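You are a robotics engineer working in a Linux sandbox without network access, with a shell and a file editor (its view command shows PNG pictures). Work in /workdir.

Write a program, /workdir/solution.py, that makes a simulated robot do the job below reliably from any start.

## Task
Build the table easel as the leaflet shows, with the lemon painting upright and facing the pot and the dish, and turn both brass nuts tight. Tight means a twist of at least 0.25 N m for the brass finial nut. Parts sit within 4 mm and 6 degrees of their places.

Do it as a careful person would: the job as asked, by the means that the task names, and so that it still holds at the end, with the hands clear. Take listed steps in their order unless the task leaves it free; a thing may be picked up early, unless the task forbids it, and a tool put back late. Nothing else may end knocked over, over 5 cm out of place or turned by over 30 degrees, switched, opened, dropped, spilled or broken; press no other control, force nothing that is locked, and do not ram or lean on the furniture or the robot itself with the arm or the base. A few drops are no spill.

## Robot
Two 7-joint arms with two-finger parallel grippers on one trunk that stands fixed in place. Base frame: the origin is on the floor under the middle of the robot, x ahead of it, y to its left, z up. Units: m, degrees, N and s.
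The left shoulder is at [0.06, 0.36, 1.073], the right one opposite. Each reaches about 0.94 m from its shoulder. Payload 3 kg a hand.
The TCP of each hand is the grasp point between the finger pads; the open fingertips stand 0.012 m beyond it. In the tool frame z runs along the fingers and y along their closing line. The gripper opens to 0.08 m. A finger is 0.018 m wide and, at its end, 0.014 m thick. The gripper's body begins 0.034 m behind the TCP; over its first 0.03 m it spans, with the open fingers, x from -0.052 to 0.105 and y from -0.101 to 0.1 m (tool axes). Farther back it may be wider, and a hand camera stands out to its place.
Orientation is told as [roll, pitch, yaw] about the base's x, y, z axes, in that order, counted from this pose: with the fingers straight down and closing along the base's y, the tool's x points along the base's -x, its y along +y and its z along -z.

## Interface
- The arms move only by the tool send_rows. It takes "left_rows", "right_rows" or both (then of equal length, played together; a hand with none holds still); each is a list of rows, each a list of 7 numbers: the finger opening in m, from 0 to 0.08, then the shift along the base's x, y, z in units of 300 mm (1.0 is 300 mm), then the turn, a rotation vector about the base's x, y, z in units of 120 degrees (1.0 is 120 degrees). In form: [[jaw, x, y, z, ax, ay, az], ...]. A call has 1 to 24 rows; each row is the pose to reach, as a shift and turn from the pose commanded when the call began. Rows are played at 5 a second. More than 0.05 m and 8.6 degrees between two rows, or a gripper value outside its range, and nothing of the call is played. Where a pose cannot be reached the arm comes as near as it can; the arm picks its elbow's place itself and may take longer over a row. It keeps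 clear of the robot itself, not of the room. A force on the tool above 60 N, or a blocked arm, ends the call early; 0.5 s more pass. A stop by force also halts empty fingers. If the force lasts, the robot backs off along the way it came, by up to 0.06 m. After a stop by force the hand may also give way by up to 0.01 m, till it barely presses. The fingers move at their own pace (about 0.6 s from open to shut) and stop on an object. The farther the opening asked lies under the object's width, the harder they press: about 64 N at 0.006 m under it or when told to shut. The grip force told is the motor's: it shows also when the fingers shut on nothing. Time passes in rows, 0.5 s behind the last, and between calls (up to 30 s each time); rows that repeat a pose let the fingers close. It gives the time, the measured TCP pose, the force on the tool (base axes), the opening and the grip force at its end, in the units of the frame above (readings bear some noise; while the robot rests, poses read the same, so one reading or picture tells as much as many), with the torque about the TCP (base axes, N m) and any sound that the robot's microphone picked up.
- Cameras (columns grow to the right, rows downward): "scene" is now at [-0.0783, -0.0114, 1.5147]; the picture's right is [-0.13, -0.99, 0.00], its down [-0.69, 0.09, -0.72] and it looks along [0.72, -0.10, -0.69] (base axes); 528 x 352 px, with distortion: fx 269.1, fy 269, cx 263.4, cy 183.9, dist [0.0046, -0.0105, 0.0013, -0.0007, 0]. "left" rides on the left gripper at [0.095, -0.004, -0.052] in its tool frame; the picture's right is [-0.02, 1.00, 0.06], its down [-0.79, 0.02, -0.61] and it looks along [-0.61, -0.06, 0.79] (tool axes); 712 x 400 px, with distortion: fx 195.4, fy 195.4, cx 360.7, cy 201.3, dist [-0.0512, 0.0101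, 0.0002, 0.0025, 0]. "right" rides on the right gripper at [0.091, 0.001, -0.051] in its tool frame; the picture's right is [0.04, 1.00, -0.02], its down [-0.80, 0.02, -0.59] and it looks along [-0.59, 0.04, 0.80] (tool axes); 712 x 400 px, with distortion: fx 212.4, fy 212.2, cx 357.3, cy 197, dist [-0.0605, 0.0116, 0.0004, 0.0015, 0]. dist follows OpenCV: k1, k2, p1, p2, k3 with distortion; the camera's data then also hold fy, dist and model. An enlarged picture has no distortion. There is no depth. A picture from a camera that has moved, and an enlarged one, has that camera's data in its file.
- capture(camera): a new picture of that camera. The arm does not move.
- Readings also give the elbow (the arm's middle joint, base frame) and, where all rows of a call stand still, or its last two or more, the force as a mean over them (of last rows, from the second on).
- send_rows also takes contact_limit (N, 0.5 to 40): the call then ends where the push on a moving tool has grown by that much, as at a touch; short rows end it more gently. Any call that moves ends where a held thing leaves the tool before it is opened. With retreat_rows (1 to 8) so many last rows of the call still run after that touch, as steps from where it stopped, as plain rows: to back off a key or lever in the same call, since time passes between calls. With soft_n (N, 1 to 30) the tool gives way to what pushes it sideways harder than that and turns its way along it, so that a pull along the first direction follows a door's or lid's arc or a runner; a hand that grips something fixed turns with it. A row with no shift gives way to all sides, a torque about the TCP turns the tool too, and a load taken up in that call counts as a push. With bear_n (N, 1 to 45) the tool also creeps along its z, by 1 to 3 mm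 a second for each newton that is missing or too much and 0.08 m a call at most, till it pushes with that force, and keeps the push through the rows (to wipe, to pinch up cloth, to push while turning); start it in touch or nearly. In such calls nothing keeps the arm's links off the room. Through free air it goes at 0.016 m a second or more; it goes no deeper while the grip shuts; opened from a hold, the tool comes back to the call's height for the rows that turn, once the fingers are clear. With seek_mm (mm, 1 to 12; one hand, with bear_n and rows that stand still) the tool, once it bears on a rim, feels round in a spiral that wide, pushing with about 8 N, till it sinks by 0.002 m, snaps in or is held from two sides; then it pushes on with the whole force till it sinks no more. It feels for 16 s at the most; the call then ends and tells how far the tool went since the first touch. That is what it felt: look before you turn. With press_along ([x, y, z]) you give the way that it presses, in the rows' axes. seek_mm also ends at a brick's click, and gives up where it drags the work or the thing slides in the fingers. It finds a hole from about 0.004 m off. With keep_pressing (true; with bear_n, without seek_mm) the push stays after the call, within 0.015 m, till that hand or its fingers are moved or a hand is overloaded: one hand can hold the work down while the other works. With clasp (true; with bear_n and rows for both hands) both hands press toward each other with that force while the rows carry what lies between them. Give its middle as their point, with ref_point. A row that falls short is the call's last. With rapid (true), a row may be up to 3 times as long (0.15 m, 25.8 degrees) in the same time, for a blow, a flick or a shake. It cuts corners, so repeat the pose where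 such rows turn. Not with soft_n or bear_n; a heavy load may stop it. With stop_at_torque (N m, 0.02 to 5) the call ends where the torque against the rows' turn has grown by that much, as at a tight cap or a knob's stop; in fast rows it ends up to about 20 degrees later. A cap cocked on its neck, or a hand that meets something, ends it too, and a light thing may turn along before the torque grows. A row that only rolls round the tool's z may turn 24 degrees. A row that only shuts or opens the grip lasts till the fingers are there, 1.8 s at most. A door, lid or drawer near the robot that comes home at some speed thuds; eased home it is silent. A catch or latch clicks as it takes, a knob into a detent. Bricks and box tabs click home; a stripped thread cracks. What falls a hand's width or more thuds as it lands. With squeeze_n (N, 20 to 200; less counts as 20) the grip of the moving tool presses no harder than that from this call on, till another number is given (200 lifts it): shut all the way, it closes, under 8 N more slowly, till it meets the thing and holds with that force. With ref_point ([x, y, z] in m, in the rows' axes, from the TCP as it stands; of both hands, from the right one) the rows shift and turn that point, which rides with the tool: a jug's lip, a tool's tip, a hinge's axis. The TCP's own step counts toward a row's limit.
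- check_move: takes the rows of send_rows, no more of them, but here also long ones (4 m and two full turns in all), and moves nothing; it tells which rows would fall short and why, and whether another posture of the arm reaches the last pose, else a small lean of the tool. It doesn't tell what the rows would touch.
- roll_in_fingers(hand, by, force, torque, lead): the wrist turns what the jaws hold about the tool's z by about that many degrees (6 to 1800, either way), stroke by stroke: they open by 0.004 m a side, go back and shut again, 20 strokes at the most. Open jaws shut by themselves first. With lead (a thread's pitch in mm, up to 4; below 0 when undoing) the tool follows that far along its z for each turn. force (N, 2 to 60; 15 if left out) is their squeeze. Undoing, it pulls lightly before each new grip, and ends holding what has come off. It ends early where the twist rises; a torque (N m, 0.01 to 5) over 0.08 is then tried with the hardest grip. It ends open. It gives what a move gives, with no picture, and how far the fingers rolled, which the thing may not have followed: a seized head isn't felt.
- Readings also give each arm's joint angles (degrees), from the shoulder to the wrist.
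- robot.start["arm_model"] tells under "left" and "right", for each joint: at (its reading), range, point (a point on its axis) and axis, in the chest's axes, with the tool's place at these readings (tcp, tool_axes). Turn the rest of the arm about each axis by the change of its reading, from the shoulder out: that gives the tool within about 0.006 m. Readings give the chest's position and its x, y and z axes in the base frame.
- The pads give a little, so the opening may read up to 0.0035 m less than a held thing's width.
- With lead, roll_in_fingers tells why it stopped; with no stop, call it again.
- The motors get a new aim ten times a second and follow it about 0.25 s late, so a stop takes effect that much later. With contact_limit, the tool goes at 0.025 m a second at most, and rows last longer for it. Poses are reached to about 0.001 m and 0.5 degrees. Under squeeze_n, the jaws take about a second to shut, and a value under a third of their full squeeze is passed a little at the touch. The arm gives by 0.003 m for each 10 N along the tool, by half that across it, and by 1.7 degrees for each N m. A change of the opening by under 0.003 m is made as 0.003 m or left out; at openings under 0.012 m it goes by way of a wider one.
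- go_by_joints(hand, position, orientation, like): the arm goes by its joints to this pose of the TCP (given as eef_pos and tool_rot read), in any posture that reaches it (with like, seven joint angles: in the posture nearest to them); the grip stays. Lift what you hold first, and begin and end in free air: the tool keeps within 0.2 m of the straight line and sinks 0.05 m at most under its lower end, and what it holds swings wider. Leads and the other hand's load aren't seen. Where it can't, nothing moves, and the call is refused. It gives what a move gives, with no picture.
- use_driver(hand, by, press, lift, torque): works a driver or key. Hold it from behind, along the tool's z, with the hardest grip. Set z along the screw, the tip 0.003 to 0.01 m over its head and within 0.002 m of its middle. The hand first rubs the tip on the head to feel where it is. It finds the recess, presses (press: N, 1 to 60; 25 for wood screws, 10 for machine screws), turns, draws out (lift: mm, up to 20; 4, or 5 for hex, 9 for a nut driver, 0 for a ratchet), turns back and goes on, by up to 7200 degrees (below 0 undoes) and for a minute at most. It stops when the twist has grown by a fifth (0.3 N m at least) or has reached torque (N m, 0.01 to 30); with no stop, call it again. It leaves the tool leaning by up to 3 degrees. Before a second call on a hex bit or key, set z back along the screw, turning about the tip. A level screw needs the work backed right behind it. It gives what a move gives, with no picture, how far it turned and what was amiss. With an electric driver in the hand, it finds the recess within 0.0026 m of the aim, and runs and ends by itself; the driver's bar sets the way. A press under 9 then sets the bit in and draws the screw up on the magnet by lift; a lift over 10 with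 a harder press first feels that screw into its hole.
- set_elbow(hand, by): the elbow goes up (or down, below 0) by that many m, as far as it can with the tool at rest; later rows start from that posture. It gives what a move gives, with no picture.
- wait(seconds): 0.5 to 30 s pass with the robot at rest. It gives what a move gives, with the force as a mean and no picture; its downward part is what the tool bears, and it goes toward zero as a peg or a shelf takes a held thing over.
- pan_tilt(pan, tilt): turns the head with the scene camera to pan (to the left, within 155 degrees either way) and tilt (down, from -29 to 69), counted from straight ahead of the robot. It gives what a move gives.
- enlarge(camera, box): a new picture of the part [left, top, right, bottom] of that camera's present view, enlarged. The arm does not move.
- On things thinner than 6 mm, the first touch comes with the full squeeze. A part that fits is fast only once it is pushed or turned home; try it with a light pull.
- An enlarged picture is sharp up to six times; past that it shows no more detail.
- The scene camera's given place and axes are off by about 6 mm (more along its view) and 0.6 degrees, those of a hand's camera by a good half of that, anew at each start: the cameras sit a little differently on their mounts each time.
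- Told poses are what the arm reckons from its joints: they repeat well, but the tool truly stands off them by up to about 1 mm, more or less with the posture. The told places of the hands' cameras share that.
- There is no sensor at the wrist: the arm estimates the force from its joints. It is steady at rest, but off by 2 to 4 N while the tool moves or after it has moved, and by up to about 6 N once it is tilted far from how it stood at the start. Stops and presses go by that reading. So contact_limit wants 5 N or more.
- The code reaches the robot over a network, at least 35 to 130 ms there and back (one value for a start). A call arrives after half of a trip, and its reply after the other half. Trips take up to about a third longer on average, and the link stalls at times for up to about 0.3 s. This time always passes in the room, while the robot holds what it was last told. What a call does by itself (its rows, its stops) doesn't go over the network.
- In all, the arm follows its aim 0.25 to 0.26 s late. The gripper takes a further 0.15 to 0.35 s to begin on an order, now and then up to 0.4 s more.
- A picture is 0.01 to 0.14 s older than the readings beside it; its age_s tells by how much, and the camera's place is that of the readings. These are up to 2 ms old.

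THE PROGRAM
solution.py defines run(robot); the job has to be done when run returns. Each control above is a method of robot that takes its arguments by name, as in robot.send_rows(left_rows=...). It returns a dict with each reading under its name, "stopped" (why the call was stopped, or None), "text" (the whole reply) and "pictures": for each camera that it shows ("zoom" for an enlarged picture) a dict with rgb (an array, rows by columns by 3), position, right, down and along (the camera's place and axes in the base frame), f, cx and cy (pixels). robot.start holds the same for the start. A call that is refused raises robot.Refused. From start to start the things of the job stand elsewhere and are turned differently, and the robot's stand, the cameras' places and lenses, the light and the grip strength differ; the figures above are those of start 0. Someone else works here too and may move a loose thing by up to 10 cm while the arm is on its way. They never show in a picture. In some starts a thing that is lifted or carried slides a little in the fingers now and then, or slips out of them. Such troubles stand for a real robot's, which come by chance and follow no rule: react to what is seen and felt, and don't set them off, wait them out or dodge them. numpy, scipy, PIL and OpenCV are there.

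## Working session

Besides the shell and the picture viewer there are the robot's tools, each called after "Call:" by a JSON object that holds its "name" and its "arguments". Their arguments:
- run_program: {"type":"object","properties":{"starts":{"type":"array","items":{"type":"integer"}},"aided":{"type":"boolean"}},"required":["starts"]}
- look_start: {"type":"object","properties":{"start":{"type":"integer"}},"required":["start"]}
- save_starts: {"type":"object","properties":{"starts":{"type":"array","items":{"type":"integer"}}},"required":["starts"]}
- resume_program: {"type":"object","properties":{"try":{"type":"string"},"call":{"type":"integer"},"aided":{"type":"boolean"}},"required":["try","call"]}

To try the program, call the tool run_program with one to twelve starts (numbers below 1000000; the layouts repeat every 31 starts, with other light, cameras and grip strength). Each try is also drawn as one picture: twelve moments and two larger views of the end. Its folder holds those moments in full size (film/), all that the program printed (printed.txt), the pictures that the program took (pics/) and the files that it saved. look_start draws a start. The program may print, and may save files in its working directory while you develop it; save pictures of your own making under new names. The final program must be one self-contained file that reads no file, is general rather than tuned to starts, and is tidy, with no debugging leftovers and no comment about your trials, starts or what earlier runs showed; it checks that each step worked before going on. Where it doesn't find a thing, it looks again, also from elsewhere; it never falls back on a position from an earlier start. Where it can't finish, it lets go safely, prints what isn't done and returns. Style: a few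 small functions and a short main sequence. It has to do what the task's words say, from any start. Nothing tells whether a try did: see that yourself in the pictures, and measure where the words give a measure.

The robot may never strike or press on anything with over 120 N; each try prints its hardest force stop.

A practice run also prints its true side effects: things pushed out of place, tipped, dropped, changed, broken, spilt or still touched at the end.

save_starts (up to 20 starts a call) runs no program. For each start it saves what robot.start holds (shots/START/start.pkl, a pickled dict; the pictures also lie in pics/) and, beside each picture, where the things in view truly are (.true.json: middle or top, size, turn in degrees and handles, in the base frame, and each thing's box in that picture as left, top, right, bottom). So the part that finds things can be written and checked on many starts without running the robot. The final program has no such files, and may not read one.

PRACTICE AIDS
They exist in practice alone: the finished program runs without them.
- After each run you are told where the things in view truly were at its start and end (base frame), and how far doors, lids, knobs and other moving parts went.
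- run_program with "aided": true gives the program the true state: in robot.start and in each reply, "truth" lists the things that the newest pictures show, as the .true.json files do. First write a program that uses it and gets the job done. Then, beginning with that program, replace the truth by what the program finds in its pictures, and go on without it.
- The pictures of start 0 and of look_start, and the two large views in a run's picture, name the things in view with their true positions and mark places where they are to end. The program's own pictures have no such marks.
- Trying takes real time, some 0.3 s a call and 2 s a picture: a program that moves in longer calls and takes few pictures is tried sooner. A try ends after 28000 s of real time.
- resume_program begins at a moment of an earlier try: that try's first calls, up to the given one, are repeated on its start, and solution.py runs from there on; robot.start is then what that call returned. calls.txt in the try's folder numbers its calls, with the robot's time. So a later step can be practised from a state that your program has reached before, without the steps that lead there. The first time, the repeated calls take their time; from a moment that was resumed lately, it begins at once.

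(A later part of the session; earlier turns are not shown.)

```bash
cd /workdir && ls -la . src dev && wc -l src/*.py && cat src/a_geom.py src/b_shape.py src/c_parts.py
```

```text
.:
total 72
drwxr-xr-x  8 agent agent  4096 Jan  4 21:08 .
drwxr-xr-x 22 root  root   4096 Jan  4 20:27 ..
drwxr-xr-x  2 agent agent  4096 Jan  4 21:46 dev
drwxr-xr-x  2 agent agent  4096 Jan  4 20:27 pics
drwxr-xr-x 23 agent agent  4096 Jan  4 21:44 runs
drwxr-xr-x 53 agent agent  4096 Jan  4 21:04 shots
-rw-r--r--  1 agent agent 36048 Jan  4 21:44 solution.py
drwxr-xr-x  2 agent agent  4096 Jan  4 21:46 src
drwxr-xr-x  3 agent agent  4096 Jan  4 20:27 start0

dev:
total 41388
drwxr-xr-x 2 agent agent     4096 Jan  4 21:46 .
drwxr-xr-x 8 agent agent     4096 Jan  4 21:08 ..
-rw-r--r-- 1 agent agent     1797 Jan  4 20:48 base0.py
-rw-r--r-- 1 agent agent     3720 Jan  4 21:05 base1.py
-rw-r--r-- 1 agent agent     1356 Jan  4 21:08 c1.py
-rw-r--r-- 1 agent agent     3181 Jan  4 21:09 c2.py
-rw-r--r-- 1 agent agent      721 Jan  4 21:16 c3.py
-rw-r--r-- 1 agent agent     1114 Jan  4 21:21 c4.py
-rw-r--r-- 1 agent agent     1843 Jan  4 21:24 c5.py
-rw-r--r-- 1 agent agent      962 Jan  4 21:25 c6.py
-rw-r--r-- 1 agent agent     1889 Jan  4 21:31 c7.py
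-rw-r--r-- 1 agent agent     1967 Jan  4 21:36 c8.py
-rw-r--r-- 1 agent agent     1349 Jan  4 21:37 c9.py
-rw-r--r-- 1 agent agent      649 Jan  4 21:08 cal2.pkl
-rw-r--r-- 1 agent agent      649 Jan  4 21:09 cal21.pkl
-rw-r--r-- 1 agent agent     1106 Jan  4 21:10 dbg.py
-rw-r--r-- 1 agent agent     1656 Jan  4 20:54 e1.py
-rw-r--r-- 1 agent agent     1536 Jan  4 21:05 e2.py
-rw-r--r-- 1 agent agent     2871 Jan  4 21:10 e3.py
-rw-r--r-- 1 agent agent     1849 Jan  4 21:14 e4.py
-rw-r--r-- 1 agent agent     1151 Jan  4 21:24 e5.py
-rw-r--r-- 1 agent agent     1896 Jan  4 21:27 e6.py
-rw-r--r-- 1 agent agent     1440 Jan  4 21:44 e7.py
-rw-r--r-- 1 agent agent   234878 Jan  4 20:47 lay.png
-rw-r--r-- 1 agent agent     1371 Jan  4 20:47 lay.py
-rw-r--r-- 1 agent agent     1078 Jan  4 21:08 lib.py
-rw-r--r-- 1 agent agent     1997 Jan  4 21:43 p1.py
-rw-r--r-- 1 agent agent 16896128 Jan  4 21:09 rect2.npy
-rw-r--r-- 1 agent agent 16896128 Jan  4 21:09 rect21.npy
-rw-r--r-- 1 agent agent  2995008 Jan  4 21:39 s.png
-rw-r--r-- 1 agent agent     1874 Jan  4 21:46 s1.py
-rw-r--r-- 1 agent agent  4064341 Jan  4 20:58 s2.png
-rw-r--r-- 1 agent agent  1152373 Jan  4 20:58 s3.png
-rw-r--r-- 1 agent agent     1019 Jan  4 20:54 sheet.py
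-rw-r--r-- 1 agent agent     1034 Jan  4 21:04 stats0.py
-rw-r--r-- 1 agent agent      474 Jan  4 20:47 truth.py

src:
total 64
drwxr-xr-x 2 agent agent  4096 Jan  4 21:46 .
drwxr-xr-x 8 agent agent  4096 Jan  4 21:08 ..
-rw-r--r-- 1 agent agent  2254 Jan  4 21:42 a_geom.py
-rw-r--r-- 1 agent agent  2984 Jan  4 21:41 b_shape.py
-rw-r--r-- 1 agent agent  2572 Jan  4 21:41 c_parts.py
-rw-r--r-- 1 agent agent 11477 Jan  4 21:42 d_fit.py
-rw-r--r-- 1 agent agent  4786 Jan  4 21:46 e_find.py
-rw-r--r-- 1 agent agent  6302 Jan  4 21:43 f_hand.py
-rw-r--r-- 1 agent agent  5374 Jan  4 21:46 g_plan.py
-rw-r--r-- 1 agent agent  6183 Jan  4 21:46 h_bench.py
   85 src/a_geom.py
   71 src/b_shape.py
   46 src/c_parts.py
  223 src/d_fit.py
   79 src/e_find.py
  130 src/f_hand.py
  104 src/g_plan.py
  135 src/h_bench.py
  873 total
"""Build the table easel of the leaflet with a two-armed robot.

Every part is found by fitting a model of its edges to the cameras' pictures, measured
again in the fingers just before it is set in, and looked at once more after it is let go.
Lengths are in m and angles in degrees; only the part models are drawn in mm.
"""
import itertools
from functools import cached_property

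import cv2
import numpy as np
from scipy.spatial.transform import Rotation

MM = 0.001
X, Y, Z = np.eye(3)


# ---------------------------------------------------------------- poses (4 x 4 matrices)

def unit(v):
    return v / np.maximum(np.linalg.norm(v, axis=-1, keepdims=True), 1e-12)


def wrap(angle):
    return (angle + 180) % 360 - 180


def shift(x=0.0, y=0.0, z=0.0):
    pose = np.eye(4)
    pose[:3, 3] = x, y, z
    return pose


def turn(vector):
    pose = np.eye(4)
    pose[:3, :3] = cv2.Rodrigues(np.radians(np.asarray(vector, float)))[0]
    return pose


def turn_of(pose):
    return Rotation.from_matrix(pose[:3, :3]).as_rotvec(degrees=True)


def inv(pose):
    return np.linalg.inv(pose)


def at(pose, points=(0.0, 0.0, 0.0)):
    return np.asarray(points) @ pose[:3, :3].T + pose[:3, 3]


def yaw_of(pose):
    return np.degrees(np.arctan2(pose[1, 0], pose[0, 0]))


def tilt_of(pose):
    return np.degrees(np.arccos(np.clip(pose[2, 2], -1, 1)))


def upright_at(point, yaw):
    return shift(*point) @ turn(Z * yaw)


def moved(pose, step, pivot=None):
    """The pose shifted by step[:3] and turned by step[3:] about the pivot, in base axes."""
    pivot = at(pose) if pivot is None else pivot
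    return shift(*(pivot + step[:3])) @ turn(step[3:]) @ shift(*-pivot) @ pose


def step_to(start, goal):
    return np.r_[at(goal) - at(start), turn_of(goal @ inv(start))]


def apart(a, b, mm, degrees):
    """How many times this distance or this angle two poses differ by."""
    step = step_to(a, b)
    return max(np.linalg.norm(step[:3]) / (mm * MM), np.linalg.norm(step[3:]) / degrees)


def between(start, goal, mm, degrees):
    """The straight way to the goal, in steps of at most this size."""
    count = int(apart(start, goal, mm, degrees)) + 1
    return [moved(start, step_to(start, goal) * (i + 1) / count) for i in range(count)]


# ---------------------------------------------------------------- part models

def rect(width, depth, x=0.0, y=0.0):
    return np.array([[1, -1], [1, 1], [-1, 1], [-1, -1]]) * [width / 2, depth / 2] + [x, y]


def disc(diameter, x=0.0, y=0.0, sides=None):
    angle = np.linspace(0, 2 * np.pi, sides or (40 if diameter > 12 else 20), endpoint=False)
    return np.c_[np.cos(angle), np.sin(angle)] * diameter / 2 + [x, y]


class Shape:
    """Convex solids, and points on their edges with the normals of the faces that meet there."""
    ACROSS = {'z': np.array([X, Y, Z]), 'x': np.array([Y, Z, X]), 'y': np.array([Z, X, Y])}

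    def __init__(self):
        self.edges = np.zeros((0, 14))
        self.solids = []
        self.corners = np.zeros((0, 3))

    @cached_property
    def middle(self):
        return (self.corners.min(0) + self.corners.max(0)) / 2

    @cached_property
    def radius(self):
        return np.linalg.norm(self.corners - self.middle, axis=1).max()

    @cached_property
    def wire(self):
        return np.vstack([self.corners, self.edges[:, :3]])

    def edge(self, a, b, normal1, normal2, bevel=0.0, smooth=False):
        length = np.linalg.norm(b - a)
        count = 1 if length < 4.5 else int(np.clip(length / 2.5, 3, 16))
        points = a + np.outer((np.arange(count) + 1) / (count + 1), b - a)
        rest = np.r_[unit(b - a), normal1, normal2, bevel, smooth]
        self.edges = np.vstack([self.edges, np.c_[points, np.tile(rest, (count, 1))]])

    def solid(self, outline, low, high, axis='z', bevel=0.0, rims=(True, True)):
        """Add a convex, anticlockwise outline drawn out along an axis."""
        frame = self.ACROSS[axis]
        foot, top = (np.c_[outline, np.full(len(outline), h)] @ frame for h in (low, high))
        sides = unit(np.cross(foot - np.roll(foot, 1, axis=0), frame[2]))
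        for i, side in enumerate(sides):
            self.edge(foot[i - 1], top[i - 1], sides[i - 1], side, bevel, len(outline) > 8)
            for wanted, ring, normal in zip(rims, (foot, top), (-frame[2], frame[2])):
                if wanted:
                    self.edge(ring[i - 1], ring[i], side, normal, bevel)
        normals = np.vstack([sides, -frame[2], frame[2]])
        self.solids.append((normals, np.r_[(sides * foot).sum(1), -low, high]))
        self.corners = np.vstack([self.corners, foot, top])
        return self

    def holes(self, outlines, level, axis='z', facing=1):
        """Add the mouths of holes in a face."""
        frame = self.ACROSS[axis]
        for outline in outlines:
            ring = np.c_[outline, np.full(len(outline), level)] @ frame
            for i in range(len(ring)):
                self.edge(ring[i - 1], ring[i], facing * frame[2], facing * frame[2])
        return self

    def known_by(self, *lines):
        """Keep only these level lines as edges."""
        self.edges = self.edges[:0]
        for a, b in lines:
            self.edge(a, b, Z, Z)
        return self


SPAN = 75          # from the middle of the base to each upright
ROW = 25           # the uprights' row on the base
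POST = 195         # an upright without its stud
PEG_LEVEL = 73     # the cross hole above an upright's foot
SLOT = 60.9        # the middle of a brace's slot on the base
RECESS = {'pot': (-34, -59), 'dish': (30, -59)}
BRACE_OUTLINE = np.array([[-27.5, 0], [27.5, 0], [27.5, 10], [-13.5, 40], [-27.5, 40]])


def pair(outline, spacing=SPAN):
    return [outline + [side * spacing, 0] for side in (-1, 1)]


def bar(length, width, height, holes):
    return Shape().solid(rect(length, width), 0, height).holes(holes, height)


SHAPES = {
    'base': Shape().solid(rect(210, 190), -26, 0).holes(
        pair(rect(16.6, 16.6, 0, ROW)) + pair(rect(12.6, 38.7, 0, SLOT))
        + [disc(43.2, *RECESS['pot']), disc(53.2, *RECESS['dish'])], 0),
    'upright': Shape().solid(rect(16, 16), 0, POST, bevel=0.8).solid(disc(6), POST, 217, rims=(False, False))
    .holes([disc(8.1, PEG_LEVEL)], 8, 'y').holes([disc(8.1, PEG_LEVEL)], -8, 'y', -1),
    'brace': Shape().solid(BRACE_OUTLINE, -6, 6, 'x', 0.8).solid(rect(12, 38), -10, 0, rims=(True, False)),
    'peg': Shape().solid(rect(20, 22, 0, -11), -4, 4, bevel=0.6).solid(disc(7.6), 0, 26.5, 'y', rims=(False, False)),
    'ledge': bar(200, 44, 16, pair(rect(17.4, 17.4)) + [rect(125.3, 8.8)]),
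    'clamp': bar(190, 30, 15, pair(rect(17.4, 17.4))),
    'rail': bar(184, 24, 13, pair(disc(7.2))),
    'painting': bar(123, 8, 88, []),
    'nut': Shape().solid(disc(23.6), 0, 13).holes([disc(6.3)], 13),
    'pot': Shape().solid(disc(42), 0, 40).holes([disc(36)], 40),
    'dish': Shape().solid(disc(52), 0, 18).holes([disc(46)], 18),
    'rack': bar(100, 116, 30, []),
    'stand': bar(80, 50, 20, []),
    'leaflet': Shape().solid([[-15, 0], [190, 0], [140, 290]], -245, 245, 'x').known_by((-210 * X, 210 * X)),
    'table': Shape().solid(rect(650, 1200, 325, 600), -25, 0).solid(rect(800, 300, -390, 1115), 0, 1000)
    .known_by((0 * X, 400 * X), (0 * Y, 400 * Y)),
    'finger': Shape().solid(rect(18, 14.5, 0, 7.25), -7, 12)
    .solid([[9, -34], [26, -34], [26, -18], [14.5, 0], [3, -7]], -9, 9, 'x'),
    'gripper': Shape().solid([[-34, -21], [-34, 21], [-90, 33], [-157, 33], [-157, -33], [-90, -33]], -105, 105, 'y')
    .solid(rect(35, 34, -37.5), -81, -43).solid([[-46, 98], [-68, 113], [-85, 88], [-61, 73]], -22, 22, 'y')
    .solid([[-68, 83], [-80, 88], [-106, 30], [-94, 26]], -12, 12, 'y').solid(disc(106, sides=8), -262, -108),
    'forearm': Shape().solid(rect(110, 145, 0, 22), -55, 300),
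}
```

```bash
cd /workdir && cat src/d_fit.py src/e_find.py
```

```text
# ---------------------------------------------------------------- fitting models to pictures

VIEW_SPREAD = np.repeat([0.4 * MM, 0.06], 3)
MOUNT_SPREAD = np.repeat([4 * MM, 0.5], 3)
SCALE_SPREAD = 0.04


class Body:
    """A part: its model, the size of a model's mm, its pose and how far it may be off that pose."""

    def __init__(self, kind, pose, scale):
        self.kind, self.shape, self.pose, self.scale = kind, SHAPES[kind], pose, scale
        self.doubt(0, 0)

    def doubt(self, mm, degrees, pivot=None, axes=None):
        """Set the spread of the pose, along and about the axes (the part's own, if none are given)."""
        axes = (self.pose if axes is None else axes)[:3, :3]
        self.pivot = at(self.pose) if pivot is None else pivot
        self.spread = np.zeros((6, 6))
        self.spread[:3, :3] = axes * np.asarray(mm) * MM
        self.spread[3:, 3:] = axes * np.asarray(degrees)
        return self

    def frame(self, x=0.0, y=0.0, z=0.0):
        """The pose of a point of the model."""
        return self.pose @ shift(x * self.scale, y * self.scale, z * self.scale)

    def point(self, x=0.0, y=0.0, z=0.0):
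        return at(self.pose, np.array([x, y, z]) * self.scale)

    def local(self, points):
        return (points - self.pose[:3, 3]) @ self.pose[:3, :3] / self.scale

    def corners(self):
        return at(self.pose, self.shape.corners * self.scale)

    def copy(self, pose=None):
        return Body(self.kind, self.pose if pose is None else pose, self.scale)

    def middle(self):
        return self.point(*self.shape.middle)

    def clearance(self, other):
        """About how far the other body's edges keep outside this one."""
        relative = inv(self.pose) @ other.pose
        points = at(relative, other.shape.wire * other.scale).T / self.scale
        return self.scale * min((normals @ points - offsets[:, None]).max(0).min()
                                for normals, offsets in self.shape.solids)

    def nears(self, other, gap):
        distance = np.linalg.norm(self.middle() - other.middle())
        return (distance < self.shape.radius * self.scale + other.shape.radius * other.scale + gap
                and (other.clearance(self) < gap or self.clearance(other) < gap))

    def hides(self, eye, points, margin):
        """Which points lie behind this body, grown by the margin (mm)."""
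        start = self.local(eye)
        rays = self.local(points) - start
        hidden = np.zeros(len(points), bool)
        for normals, offsets in self.shape.solids:
            rate = normals @ rays.T + 1e-9
            reach = (offsets + margin - normals @ start)[:, None] / rate
            enter = np.where(rate < 0, reach, 0).max(0)
            leave = np.where(rate >= 0, reach, 1).min(0)
            hidden |= enter < np.minimum(leave, 1)
        return hidden

    def outline(self, view, others=()):
        """The edge points that a view shows: place, pixel, pixel normal and pixels moved per m."""
        points, tangent, normal1, normal2, bevel, smooth = np.split(self.shape.edges, [3, 6, 9, 12, 13], 1)
        sight = unit(self.local(view.eye) - points)
        facing = np.c_[(sight * normal1).sum(1), (sight * normal2).sum(1)]
        rim = (facing.max(1) > 0) & (facing.min(1) <= 0)
        seen = np.where(smooth[:, 0] > 0, rim, rim | (facing.min(1) > 0.12))
        between = normal1 + normal2
        out = unit(np.cross(tangent, sight))
        out = np.where(rim[:, None], out * np.sign((out * between).sum(1, keepdims=True)), unit(between))
        points = points + bevel * (out - between / (1 + (normal1 * normal2).sum(1, keepdims=True)))
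        points, tangent = at(self.pose, points[seen] * self.scale), tangent[seen] @ self.pose[:3, :3].T
        keep = view.shows(points) & ~self.hides(view.eye, points, -0.6)
        for other in (*others, *view.blinds):
            if other is not self and keep.any():
                keep[keep] = ~other.hides(view.eye, points[keep], 0.4)
        points, tangent = points[keep], tangent[keep]
        pixels = view.project(points)
        rates = np.stack([view.project(points + axis * 1e-5) - pixels for axis in (X, Y, Z)], 2) * 1e5
        normals = unit(np.einsum('nij,nj->ni', rates, tangent))[:, ::-1] * [1, -1]
        return points, pixels, normals, np.einsum('ni,nij->nj', normals, rates)


def clear(bodies, obstacles, gap):
    return not any(body.nears(other, gap) for body in bodies for other in obstacles)


class View:
    """An undistorted picture, with the camera's pose and the arms that stand in it."""

    def __init__(self, picture, camera, blinds=()):
        self.camera, self.blinds = camera, blinds
        self.rgb = cv2.GaussianBlur(np.asarray(picture['rgb'], np.float32), (0, 0), 0.7)
        self.focal, self.centre = picture['f'], np.array([picture['cx'], picture['cy']])
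        self.size = np.array(self.rgb.shape[1::-1])
        self.told = shift(*picture['position'])
        self.told[:3, :3] = np.c_[picture['right'], picture['down'], picture['along']]
        self.pose = self.told @ camera.mount

    @property
    def eye(self):
        return self.pose[:3, 3]

    def project(self, points):
        local = (points - self.eye) @ self.pose[:3, :3]
        return local[..., :2] / np.maximum(local[..., 2:], 1e-3) * self.focal + self.centre

    def shows(self, points, border=3):
        pixels = self.project(points)
        return ((pixels > border) & (pixels < self.size - 1 - border)).all(-1)

    def on_level(self, pixels, height):
        """Where the rays through the pixels meet a level plane."""
        flat = (np.asarray(pixels) - self.centre) / self.focal
        rays = flat @ self.pose[:3, :2].T + self.pose[:3, 2]
        return self.eye + rays * (height - self.eye[2]) / np.minimum(rays[..., 2:], -1e-3)

    def colours(self, pixels, image=None):
        return cv2.remap(self.rgb if image is None else image, pixels.astype(np.float32), None,
                         cv2.INTER_LINEAR, borderMode=cv2.BORDER_REPLICATE)

    def contrast(self, pixels, normals, radius):
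        """The strength (0 to 1) of edges at each pixel's distance along the normals."""
        line = pixels[:, None] + normals[:, None] * np.arange(-radius - 1, radius + 2)[:, None]
        tangents = (normals[:, ::-1] * [1, -1])[:, None]
        strip = np.sqrt(np.array([self.colours(line + tangents * k) for k in (-2, -1, 0, 1, 2)]) + 10)
        strip -= 0.5 * strip.mean(3, keepdims=True)
        across = np.linalg.norm((strip[:, :, 2:] - strip[:, :, :-2]).mean(0), axis=2)
        along = np.linalg.norm((strip[3:] - strip[:2]).sum(0)[:, 1:-1] / 3, axis=2)
        return across / (across + 0.35) * np.clip(1 - 4 * (along / (across + 0.05)) ** 2, 0, 1)


def motion_rates(points, rates, pivot):
    """Pixels moved per m of shift and per degree of turn about the pivot."""
    return np.c_[rates, np.radians(np.cross(points - pivot, rates))]


def search(body, views, others=()):
    """Move the body to where, within its doubt, its outline lies on the strongest edges."""
    tables = []
    for view in views:
        points, pixels, normals, rates = body.outline(view, others)
        if len(points):
            rates = motion_rates(points, rates, body.pivot) @ body.spread
            radius = int(np.clip(3 * np.linalg.norm(rates, axis=1).max(), 6, 120))
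            tables.append((rates, view.contrast(pixels, normals, radius) ** 2, radius))
    if not tables:
        return
    stacked = np.vstack([rates for rates, _, _ in tables])
    _, gains, directions = np.linalg.svd(np.vstack([stacked / np.sqrt(len(stacked)), np.eye(6)]), False)
    random = np.random.default_rng(0)
    steps = np.vstack([np.zeros(6), random.normal(size=(1500, 6))])
    for blur in np.geomspace(max(gains[0] / 5, 1.5), 1, 6):
        scores = -0.002 * (steps ** 2).sum(1)
        for rates, table, radius in tables:
            table = cv2.GaussianBlur(cv2.dilate(table, np.ones((1, int(blur) | 1))), (0, 1), blur * 0.7)
            index = np.clip(np.rint(steps @ rates.T).astype(int) + radius, 0, 2 * radius)
            scores += table[np.arange(len(table)), index].sum(1) / len(stacked)
        best = steps[np.argsort(-scores)[:30]]
        jitter = random.normal(size=(600, 6)) * np.minimum(0.6 * blur / gains, 0.5) @ directions
        steps = np.vstack([best, np.repeat(best, 20, axis=0) + jitter])
    body.pose = moved(body.pose, body.spread @ best[0], body.pivot)


def match(body, view, others, radius):
    """For each point of the outline: how many pixels off the nearest clear edge lies, and its strength."""
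    points, pixels, normals, rates = body.outline(view, others)
    if not len(points):
        return points, rates, np.zeros(0), np.zeros(0)
    table = view.contrast(pixels, normals, radius + 1)
    before, here, after = table[:, :-2], table[:, 1:-1], table[:, 2:]
    offsets = np.arange(-radius, radius + 1)
    peaks = here * (here >= before) * (here > after)
    best = np.arange(len(points)), (peaks * np.exp(-(offsets / radius) ** 2)).argmax(1)
    fraction = (after - before)[best] / np.maximum(2 * (2 * here - before - after)[best], 1e-6)
    return points, rates, offsets[best[1]] + np.clip(fraction, -0.5, 0.5), peaks[best]


def agreement(body, views, others=()):
    """The share of the body's outline that lies on edges in the pictures."""
    found = [match(body, view, others, 3) for view in views]
    hits = np.concatenate([(np.abs(offset) < 1.6) * np.clip(strength * 5 - 0.6, 0, 1)
                           for _, _, offset, strength in found])
    return hits.sum() / max(len(hits), 20)


def refine(bodies, views, others=(), calibrate=False, radii=(6, 4, 3, 3, 2)):
    """Least squares on the bodies' poses and the views' small errors; to calibrate, on mounts and scale too."""
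    cameras = list(dict.fromkeys(view.camera for view in views)) if calibrate else []
    blocks = {key: slice(6 * i, 6 * i + 6) for i, key in enumerate([*bodies, *views, *cameras])}
    total = np.zeros(6 * len(blocks) + 1)
    for radius in radii:
        normal, right = np.eye(len(total)), -total
        for body, view in itertools.product(bodies, views):
            points, rates, offset, strength = match(body, view, {*bodies, *others}, radius)
            rows = np.zeros((len(points), len(total)))
            rows[:, blocks[body]] = motion_rates(points, rates, body.pivot) @ body.spread
            own = -motion_rates(points, rates, view.eye) @ np.kron(np.eye(2), view.pose[:3, :3])
            rows[:, blocks[view]] = own * VIEW_SPREAD
            if calibrate:
                rows[:, blocks[view.camera]] = own * MOUNT_SPREAD
                rows[:, -1] = ((points - at(body.pose)) * rates).sum(1) * SCALE_SPREAD
            weight = strength ** 2 / (1 + (offset / (0.3 * radius)) ** 2) ** 2
            normal, right = normal + rows.T * weight @ rows, right + rows.T @ (weight * offset)
        step = np.linalg.solve(normal, right)
        total = total + step
        for body in bodies:
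            body.pose = moved(body.pose, body.spread @ step[blocks[body]], body.pivot)
            body.scale *= 1 + step[-1] * SCALE_SPREAD
        for view in views:
            change = step[blocks[view.camera]] * MOUNT_SPREAD if calibrate else 0
            view.pose = view.pose @ moved(np.eye(4), step[blocks[view]] * VIEW_SPREAD + change)
        for camera in cameras:
            camera.mount = camera.mount @ moved(np.eye(4), step[blocks[camera]] * MOUNT_SPREAD)


# ---------------------------------------------------------------- finding parts

CELL = 2 * MM
SEEN = 0.5    # the share of a part's outline that has to show where the part is said to be


def edge_maps(views, grid, height):
    """How clearly the views agree on an edge in each cell of a level plane, for 12 directions."""
    points = np.dstack([grid, np.full(grid.shape[:2], height)]).astype(np.float32)
    total, count = 0, 1
    for view in views:
        flat = np.sqrt(view.colours(view.project(points)) + 10)
        flat -= 0.5 * flat.mean(2, keepdims=True)
        doubled = ((cv2.Sobel(flat, -1, 1, 0) - 1j * cv2.Sobel(flat, -1, 0, 1)) ** 2).sum(2)
        seen = view.shows(points, 5)
        total, count = total + seen * doubled / (np.abs(doubled) + 4), count + seen
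    return [(total / count * np.exp(-2j * np.radians(15 * k))).real.clip(0).astype(np.float32) for k in range(12)]


def candidates(body, views, area, count, slack=1):
    """The likeliest poses that the body takes by sliding and turning within the area."""
    points, tangent, normal1, normal2, _, smooth = np.split(body.shape.edges, [3, 6, 9, 12, 13], 1)
    sharp = (smooth[:, 0] == 0) | (normal1 @ body.pose[2, :3] * (normal2 @ body.pose[2, :3]) <= 0)
    points, tangent = at(body.pose, points * body.scale), tangent @ body.pose[:3, :3].T
    chosen = np.random.default_rng(0).permutation(np.flatnonzero(sharp & (np.abs(tangent[:, 2]) < 0.05)))[:64]
    heights = points[chosen, 2].round(3)
    directions = np.degrees(np.arctan2(tangent[chosen, 1], tangent[chosen, 0]))
    arms = points[chosen] - body.point()
    reach = int(np.linalg.norm(arms[:, :2], axis=1).max() / CELL) + 1
    rows, columns = (np.ptp(area, axis=0) / CELL).astype(int)
    grid = area.min(0) + (np.moveaxis(np.indices((rows + 2 * reach, columns + 2 * reach)), 0, 2) - reach) * CELL
    maps = {height: [cv2.GaussianBlur(m, (0, 0), 0.6 * slack) for m in edge_maps(views, grid, height)]
            for height in set(heights)}
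    best, best_yaw = np.zeros((2, rows, columns), np.float32)
    for yaw in np.arange(0, 360, min(15, np.degrees((1 + slack) / reach))):
        cells = np.rint(at(turn(Z * yaw), arms)[:, :2] / CELL).astype(int) + reach
        score = sum(maps[height][round((direction + yaw) / 15) % 12][i:i + rows, j:j + columns]
                    for height, direction, (i, j) in zip(heights, directions, cells))
        best_yaw[score > best], best = yaw, np.maximum(best, score)
    peaks = np.argwhere((best == cv2.dilate(best, np.ones((7, 7)))) & (best > 0))
    peaks = peaks[np.argsort(-best[tuple(peaks.T)])[:count]]
    return [moved(body.pose, np.r_[grid[i + reach, j + reach] - body.point()[:2], 0, 0, 0, best_yaw[i, j]])
            for i, j in peaks]


def best_of(guesses, views, others, mm=1.5, degrees=3):
    """The guess that agrees best with the pictures once it is fitted to them, and how well it does."""
    for guess in guesses:
        search(guess.doubt(np.multiply(mm, [1, 1, 0.5]), [0.2, 0.2, degrees], axes=np.eye(4)), views, others)
    return max([(None, 0), *((guess, agreement(guess, views, others)) for guess in guesses)], key=lambda x: x[1])


def face_colours(body, side, xs, zs, views, others):
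    """The colours on a grid of the body's front (side -1) or back (1), in each view that shows that face."""
    points = at(body.pose, [np.array([x, side * body.shape.corners[:, 1].max(), z]) * body.scale for x in xs for z in zs])
    return [view.colours(view.project(points[None]))[0] for view in views
            if side * unit(view.eye - points[0]) @ body.pose[:3, 1] > 0.25 and view.shows(points).all()
            and not any(other.hides(view.eye, points, 0).any() for other in (*others, *view.blinds))]


def orient_upright(upright, views, others):
    """Turn an upright's model so that its cross hole lies where the pictures show a dark spot."""
    def spot(angle):
        turned, levels = upright.copy(upright.pose @ turn(Z * angle)), PEG_LEVEL + np.array([-10, 0, 10])
        return np.mean([0, *(np.log((below + above).sum() / hole.sum() / 2) for side in (-1, 1)
                             for below, hole, above in face_colours(turned, side, [0], levels, views, others))])
    upright.pose = upright.pose @ turn(Z * max((0, 90), key=spot))


def orient_painting(painting, views, others):
    """Turn the painting's model so that its front is the face with the green leaves."""
    votes = 0
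    for side in (-1, 1):
        for colours in face_colours(painting, side, range(-48, 49, 3), range(26, 80, 3), views, others):
            green = np.log((colours[:, 1] + 10) / (colours[:, 0] + 10))
            votes += side if np.mean(green > np.median(green) + 0.15) > 0.015 else -side
    painting.pose = painting.pose @ turn(Z * (180 if votes > 0 else 0))
```

```bash
cd /workdir && cat src/f_hand.py src/g_plan.py src/h_bench.py
```

```text
# ---------------------------------------------------------------- the robot

DOWN = np.diag([-1.0, 1.0, -1.0, 1.0])
STRETCH = 0.706    # from the shoulder to the wrist, at most
TWIST = 158        # of the last joint, either way from the middle of its range
ARM_GAP = 0.025    # kept between the two arms


class Trouble(Exception):
    """A step did not work."""


def tool_pose(point, heading=0.0, lean=(0.0, 0.0, 0.0)):
    """Fingers down and turned to the heading, then leant by a level rotation vector."""
    return shift(*point) @ turn(lean) @ turn(Z * heading) @ DOWN


class Camera:
    """A camera on the head or on a hand, and how it truly sits on its mount."""

    def __init__(self, robot, name, carrier=lambda: np.eye(4)):
        self.robot, self.name, self.carrier, self.mount = robot, name, carrier, np.eye(4)
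        self.lens = robot.capture(camera=name)['pictures'][name]
        self.offset = inv(carrier()) @ View(self.lens, self).told

    def zoom(self, points, margin, blinds):
        """An enlarged picture round these points."""
        local = at(inv(self.carrier() @ self.offset @ self.mount), np.atleast_2d(points))
        depth = np.maximum(local[:, 2:], 0.03)
        flat = np.clip(np.vstack([(local[:, :2] + sign * margin) / depth for sign in (-1, 1)]), -1.6, 1.6)
        square = (flat ** 2).sum(1, keepdims=True)
        k1, k2 = self.lens['dist'][:2]
        pixels = flat * (1 + k1 * square + k2 * square ** 2) * self.lens['f'] + [self.lens['cx'], self.lens['cy']]
        size = np.array(self.lens['rgb'].shape[1::-1]) - 1
        low, high = np.clip(pixels.min(0), 0, size), np.clip(pixels.max(0), 0, size)
        half = size / 2 * np.clip(((high - low) / size).max(), 1 / 6, 1)
        middle = np.clip((low + high) / 2, half, size - half)
        reply = self.robot.enlarge(camera=self.name, box=np.r_[middle - half, middle + half].tolist())
        return View(reply['pictures']['zoom'], self, blinds)


class Hand:
    """One arm with its gripper and camera, and the part that it holds."""

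    def __init__(self, robot, name, readings):
        self.robot, self.name, self.readings = robot, name, readings
        self.side = 1 if name == 'left' else -1
        self.shoulder = np.array([0.06, 0.36 * self.side, 1.073])
        self.home = tool_pose([0.42, 0.27 * self.side, 1.24])
        self.aim, self.jaw = self.pose, 0.08
        self.part, self.grip = None, None
        self.camera = Camera(robot, name, lambda: self.pose)

    @property
    def pose(self):
        roll, pitch, yaw = self.readings[self.name + '_tool_rot']
        return shift(*self.readings[self.name + '_eef_pos']) @ turn(Z * yaw) @ turn(Y * pitch) @ turn(X * roll) @ DOWN

    @property
    def width(self):
        return self.readings[self.name + '_width']

    def wrist(self, poses):
        """For poses of the tool: the wrist's place, and the last joint's turn from the middle of its range."""
        across, along = poses[..., :3, 0], poses[..., :3, 2]
        flange = poses[..., :3, 3] - 0.207 * along
        back = unit(np.cross(np.cross(along, self.shoulder - 0.25 * Z - flange), along))
        twist = np.degrees(np.arctan2((np.cross(across, back) * along).sum(-1), (across * back).sum(-1)))
        return flange + 0.088 * back, wrap(self.side * twist + 45)

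    def strain(self, poses):
        """How awkward poses are for the arm; infinite where it can't reach them."""
        wrist, twist = self.wrist(poses)
        spare = np.minimum((STRETCH - np.linalg.norm(wrist - self.shoulder, axis=-1)) / 0.04, (TWIST - abs(twist)) / 40)
        lean = np.degrees(np.arccos(np.clip(-poses[..., 2, 2], -1, 1)))
        strain = (lean / 30) ** 2 + 2 * (1 - spare).clip(0) ** 2 + abs(twist - 30) / 400
        return np.where((spare > 0) & (lean < 67), strain, np.inf)

    def bodies(self, pose=None, width=None):
        """Fingers, gripper and forearm, as they stand or as they would."""
        pose, width = self.pose if pose is None else pose, self.width if width is None else width
        wrist, _ = self.wrist(pose)
        back = self.shoulder - wrist
        bend = np.arccos(min((0.048 + back @ back) / (0.786 * np.linalg.norm(back)), 1))
        along = np.cos(bend) * unit(back) + np.sin(bend) * unit(np.cross(np.cross(back, Z), back))
        inward = self.side * unit(np.cross(wrist - at(pose), pose[:3, 2]))
        forearm = shift(*wrist)
        forearm[:3, 0] = unit(np.cross(inward, along))
        forearm[:3, 1:3] = np.c_[np.cross(along, forearm[:3, 0]), along]
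        fingers = [Body('finger', pose @ turn(Z * angle) @ shift(0, width / 2), MM) for angle in (0, 180)]
        return [*fingers, Body('gripper', pose, MM), Body('forearm', forearm, MM)]

    def note(self, reply, aim=None):
        """Take in a reply; tell what kept the arm from its aim, if anything did."""
        self.readings.update(reply)
        amiss = reply['stopped']
        if aim is not None and ('as far as' in reply['text'] or apart(self.pose, aim, 8, 4) > 1):
            amiss = amiss or 'the arm fell short'
        self.aim = self.pose if amiss or aim is None else aim
        if self.part:
            self.part.pose = self.pose @ inv(self.grip)
        return amiss

    def play(self, poses, **options):
        for first in range(0, len(poses), 24):
            batch = poses[first:first + 24]
            rows = [[self.jaw, *step_to(self.aim, pose) / np.repeat([0.3, 120], 3)] for pose in batch]
            reply = self.robot.send_rows(**{self.name + '_rows': np.array(rows).tolist()}, **options)
            amiss = self.note(reply, None if 'bear_n' in options else batch[-1])
            if amiss:
                return amiss
        return None

    def follow(self, poses, **options):
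        amiss = self.play(poses, **options)
        if amiss:
            raise Trouble(f'{self.name} hand: {amiss}')

    def move(self, goal, mm=15, **options):
        self.follow(between(self.aim, goal, mm, 6), **options)

    def feel(self, goal, newtons=7):
        """Go gently toward the pose; tell if something was touched on the way."""
        return bool(self.play(between(self.aim, goal, 2, 2), contact_limit=newtons))

    def open(self, jaw):
        self.jaw, self.part = float(np.clip(jaw, 0, 0.08)), None
        self.play([self.aim] * 3)


# ---------------------------------------------------------------- planning

ROUND, SQUARE = range(0, 360, 30), range(0, 360, 90)
BAR_GRIPS = [(x, 0, z) for x in (0, 15, -15, 30, -30, 45, -45) for z in (14.3, 17.3)]
# For each kind: the turns that leave it alike, the tool's headings on it and the places of the TCP, best first.
GRIPS = {
    'upright': ((0, 180), SQUARE, [(0, 0, 186), (0, 0, 165)]),
    'brace': ((0,), SQUARE, [(0, 13, 17.3), (0, 8, 18), (0, 18, 17), (0, 0, 24), (0, -12, 33)]),
    'peg': ((0,), SQUARE, [(0, y, z) for y in (-15, 2) for z in (10, 11.8, 12.4, 13)]),
    'ledge': ((0, 180), (0, 180), BAR_GRIPS),
    'clamp': ((0, 180), (0, 180), BAR_GRIPS),
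    'rail': ((0, 180), (0, 180), BAR_GRIPS),
    'painting': ((0,), (0, 180), [(x, 0, 85) for x in (0, 15, -15)]),
    'nut': (ROUND, ROUND, [(0, 0, 14.3), (0, 0, 17.3)]),
    'pot': (ROUND, ROUND, [(0, 0, 34)]),
    'dish': (ROUND, ROUND, [(0, 0, 20), (0, 0, 23)]),
}
BACK = shift(0, 0, -0.045)    # where the hand pauses before and after a grip, in its own frame
LIFT = shift(0, 0, 0.04)
HAIR = 0.6 * MM


def grips_of(part, places=None):
    """Poses of the tool in the part's frame, and how little each is liked."""
    _, headings, usual = GRIPS[part.kind]
    options = [(shift(*np.multiply(place, part.scale)) @ turn(Z * heading) @ turn(Y * lean) @ DOWN, 0.1 * rank)
               for rank, place in enumerate(places or usual) for heading in headings for lean in range(-65, 66, 5)]
    options = [(grip, dislike) for grip, dislike in options
               if abs(at(inv(grip), part.shape.middle * part.scale)[1]) < MM
               and not Body('gripper', part.pose @ grip, MM).nears(part, HAIR)]
    return tuple(map(np.array, zip(*options)))


def width_of(part, grip):
    return np.ptp(part.shape.corners @ grip[:3, 1]) * part.scale


class Site:
    """The poses that a part may have at one place, its way out of there, and what stands around."""

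    def __init__(self, pose, obstacles, turns=(0,), way=LIFT):
        self.poses = np.array([pose @ turn(Z * angle) for angle in turns])
        self.obstacles = sorted(obstacles, key=lambda body: np.linalg.norm(body.middle() - at(pose)))
        self.way, self.known = way, {}

    def allows(self, hand, tool, width, room):
        key = hand, round(width, 3), room, (tool.round(4) + 0).tobytes()
            poses = np.array([tool, tool @ BACK, self.way @ tool])
            self.known[key] = np.isfinite(hand.strain(poses)).all() and all(
                clear(arm[:2], self.obstacles, HAIR) and clear(arm[2:], self.obstacles, room - MM)
                for arm in (hand.bodies(pose, width + 2 * room) for pose in poses))


def best_hold(hands, part, grips, first, second):
    """The easiest hand and grip that suit both sites, with the part's pose at the second; or None."""
    grips, dislike = grips
    costs = np.array([[dislike + tight + hand.strain(first.poses[0] @ grips) + hand.strain(second.poses[:, None] @ grips)
                       for hand in hands] for tight in (0, 1.5)])
    order = np.argsort(costs, axis=None)[:np.isfinite(costs).sum()]
    for tight, index, variant, number in zip(*np.unravel_index(order, costs.shape)):
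        hand, grip, pose = hands[index], grips[number], second.poses[variant]
        sizes = width_of(part, grip), 2 * MM if tight else 6 * MM
        if first.allows(hand, first.poses[0] @ grip, *sizes) and second.allows(hand, pose @ grip, *sizes):
            return hand, grip, pose
    return None


def coordinates(hand, pose):
    """Place, heading and lean of the tool, with the heading counted the way that the wrist can turn."""
    lean = unit(np.cross(Z, -pose[:3, 2])) * tilt_of(pose @ DOWN)
    outward = at(pose) - hand.shoulder
    middle = np.degrees(np.arctan2(outward[1], outward[0])) - 45 * hand.side
    return np.r_[at(pose), middle + wrap(yaw_of(turn(-lean) @ pose @ DOWN) - middle), lean]


def stretch(start, end, mm):
    change = end - start
    count = int(max(np.linalg.norm(change[:3]) / (mm * MM), (abs(change[3]) + np.linalg.norm(change[4:])) / 8)) + 2
    return [tool_pose(stop[:3], stop[3], stop[4:]) for stop in np.linspace(start, end, count)]


def route(hand, goal, obstacles, other_arm):
    """Poses that take the hand and its load up, across and down to the goal, clear of everything; or None."""
    def free(poses, gap):
        return np.isfinite(hand.strain(np.array(poses))).all() and all(
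            clear(bodies, obstacles, gap) and clear(bodies, other_arm, gap + ARM_GAP) for bodies in map(loaded, poses))

    def loaded(pose):
        load = [hand.part.copy(pose @ inv(hand.grip))] if hand.part else []
        return hand.bodies(pose, max(hand.width, hand.jaw)) + load

    ends = np.array([coordinates(hand, hand.aim), coordinates(hand, goal)])
    for rise, pull in sorted(itertools.product(np.arange(0, 0.5, 0.04), (0, 0.1, 0.3, 0.6)), key=np.array([3, 1]).dot):
        vias = ends.copy()
        vias[:, :2] += pull * (at(hand.home)[:2] - ends[:, :2])
        vias[:, 2] = np.maximum(ends[:, 2], ends[:, 2].min() + rise)
        up, across, down = stretch(ends[0], vias[0], 25), stretch(*vias, 40), stretch(vias[1], ends[1], 25)
        if free(across, 0.018) and free(up[1:], 0) and free(down, 0):
            return up[1:] + across + down
    return None


# ---------------------------------------------------------------- what is where

AREA = rect(0.62, 1.16, 0.74, 0.02)    # what the arms can reach of the table
HALVES = [rect(0.55, 0.62, 0.75, y) for y in (0.28, -0.26)]
KIT = ['rack', 'painting', 'ledge', 'clamp', 'rail', 'upright', 'upright', 'brace', 'brace',
       'dish', 'pot', 'nut', 'nut', 'peg', 'peg']
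IN_RACK = {'upright': (27.5, 33, 5), 'brace': (27.5, -25, 30)}
TOPPLED = {'upright': X * 90, 'brace': Y * 90, 'nut': X * 90, 'pot': X * 90}


class Bench:
    """The robot's hands and cameras, and all that is known of the table and the things on it."""

    def __init__(self, robot):
        readings = dict(robot.start)
        self.hands = [Hand(robot, name, readings) for name in ('left', 'right')]
        for hand in self.hands:
            hand.move(shift(0, 0, 0.1) @ hand.aim, 40)
            hand.move(hand.home, 40)
        robot.pan_tilt(pan=0, tilt=43)
        self.head = Camera(robot, 'scene')
        self.things, self.missing, self.fitted = [], list(KIT), {}
        self.level, self.scale = 0.74, 0.965 * MM

    def the(self, kind):
        return next(body for body in self.things if body.kind == kind)

    def besides(self, *bodies):
        return [body for body in self.things if body not in bodies]

    def other(self, hand):
        return self.hands[self.hands[0] is hand]

    def easel(self):
        return [self.the('base'), *self.fitted.values()]

    def carry_easel(self, pose):
        change = pose @ inv(self.the('base').pose)
        for body in self.easel():
            body.pose = change @ body.pose

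    def on_table(self, kind, toppled=(0, 0, 0)):
        body = Body(kind, turn(toppled), self.scale)
        return body.copy(shift(0, 0, self.level - body.corners()[:, 2].min()) @ body.pose)

    def travel(self, hand, goal):
        if apart(hand.aim, goal, 1, 1) > 1:
            poses = route(hand, goal, self.besides(hand.part), self.other(hand).bodies())
            if not poses:
                raise Trouble(f'the {hand.name} hand has no clear way')
            hand.follow(poses)

    def look(self, camera, points, margin=0.015):
        blinds = [body for hand in self.hands for body in hand.bodies()[:2 if hand.camera is camera else 4]]
        return camera.zoom(points, margin, blinds)

    def look_round(self):
        """Views of the whole table, more of them each time."""
        def halves(camera):
            return [self.look(camera, np.c_[half, [self.level] * 4], 0) for half in HALVES]

        for hand in self.hands:
            hand.jaw = 0.08
            self.travel(hand, hand.home)
        views = halves(self.head)
        yield views
        views = views + [view for hand in self.hands for view in halves(hand.camera)]
        yield views
        for hand in self.hands:
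            self.travel(hand, tool_pose([0.7, 0.25 * hand.side, 1.18], -90 * hand.side, X * 10 * hand.side))
            views = views + halves(hand.camera)
            self.travel(hand, hand.home)
        yield views


def find(bench, kind, views):
    """Add a missing thing where the views show it: in the rack, standing on the table, or toppled."""
    def guesses():
        if kind in IN_RACK and 'rack' not in bench.missing:
            yield [Body(kind, bench.the('rack').frame(*np.multiply(IN_RACK[kind], [side, 1, 1])) @ turn(Z * angle),
                        bench.scale) for side in (-1, 1) for angle in (0, 180)], bench.besides(bench.the('rack'))
        for toppled in [Z * 0, *[TOPPLED[kind]] * 1] if kind in TOPPLED else [Z * 0]:
            model = bench.on_table(kind, toppled)
            model.pose = model.frame(0, 0, 4 * (kind == 'painting'))
            yield ([model.copy(pose) for pose in candidates(model, views, AREA, 16)],
                   [body for body in bench.things if body.kind not in ('stand', 'leaflet')])

    for bodies, solid in guesses():
        body, score = best_of([body for body in bodies if clear([body], solid, -2 * MM)][:6], views, bench.things)
        if score > SEEN:
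            if kind == 'upright':
                orient_upright(body, views, bench.things)
            if kind == 'painting':
                bench.things = [thing for thing in bench.things if thing.kind != 'stand']
                orient_painting(body, views, bench.things)
                bench.things.append(Body('stand', body.frame(0, 0, -4), bench.scale))
            bench.things.append(body)
            bench.missing.remove(kind)
            return


def find_base(bench, views):
    """Find the base, and from it the kit's scale, the table's height and how the cameras sit."""
    from_head, from_hands = views[:2], views[2:]
    model = bench.on_table('base')
    base, _ = best_of([model.copy(pose) for pose in candidates(model, from_head, AREA, 4, 3)], from_hands, (), 16, 2)
    refine([base.doubt(5, [0.05, 0.05, 2])], from_hands, (), True, (10, 8, 6, 4, 3, 2))
    seeming = base.copy().doubt([10, 10, 5], [0.3, 0.3, 0.6])
    search(seeming, from_head)
    remount(from_head, base.pose @ inv(seeming.pose))
    refine([base], views, (), True)
    if agreement(base, views) < 0.7:
        raise Trouble('the base is not to be seen')
    bench.things, bench.scale, bench.level = [base], base.scale, base.corners()[:, 2].min()


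def remount(views, change):
    """Correct the mounts of the views' cameras so that what they see moves by this change."""
    for camera, view in {view.camera: view for view in views}.items():
        camera.mount = inv(view.told) @ change @ view.told @ camera.mount
    for view in views:
        view.pose = view.told @ view.camera.mount


def find_room(bench, views):
    """Find the table by its near right corner, and the leaflet by its foot."""
    model = Body('table', shift(0, 0, bench.level), MM)
    corners = candidates(model, views, rect(0.3, 0.5, 0.5, -0.42), 3, 3)
    table, _ = best_of([model.copy(pose) for pose in corners], views, (), 3, 1)
    leaflet = Body('leaflet', model.pose, MM)
    foot = candidates(leaflet, views, rect(0.2, 0.5, *table.point(460, 600)[:2]), 1, 2)[0]
    leaflet.pose = foot @ turn(Z * (0 if foot[0, 1] > 0 else 180))
    bench.things += [table, leaflet]
```

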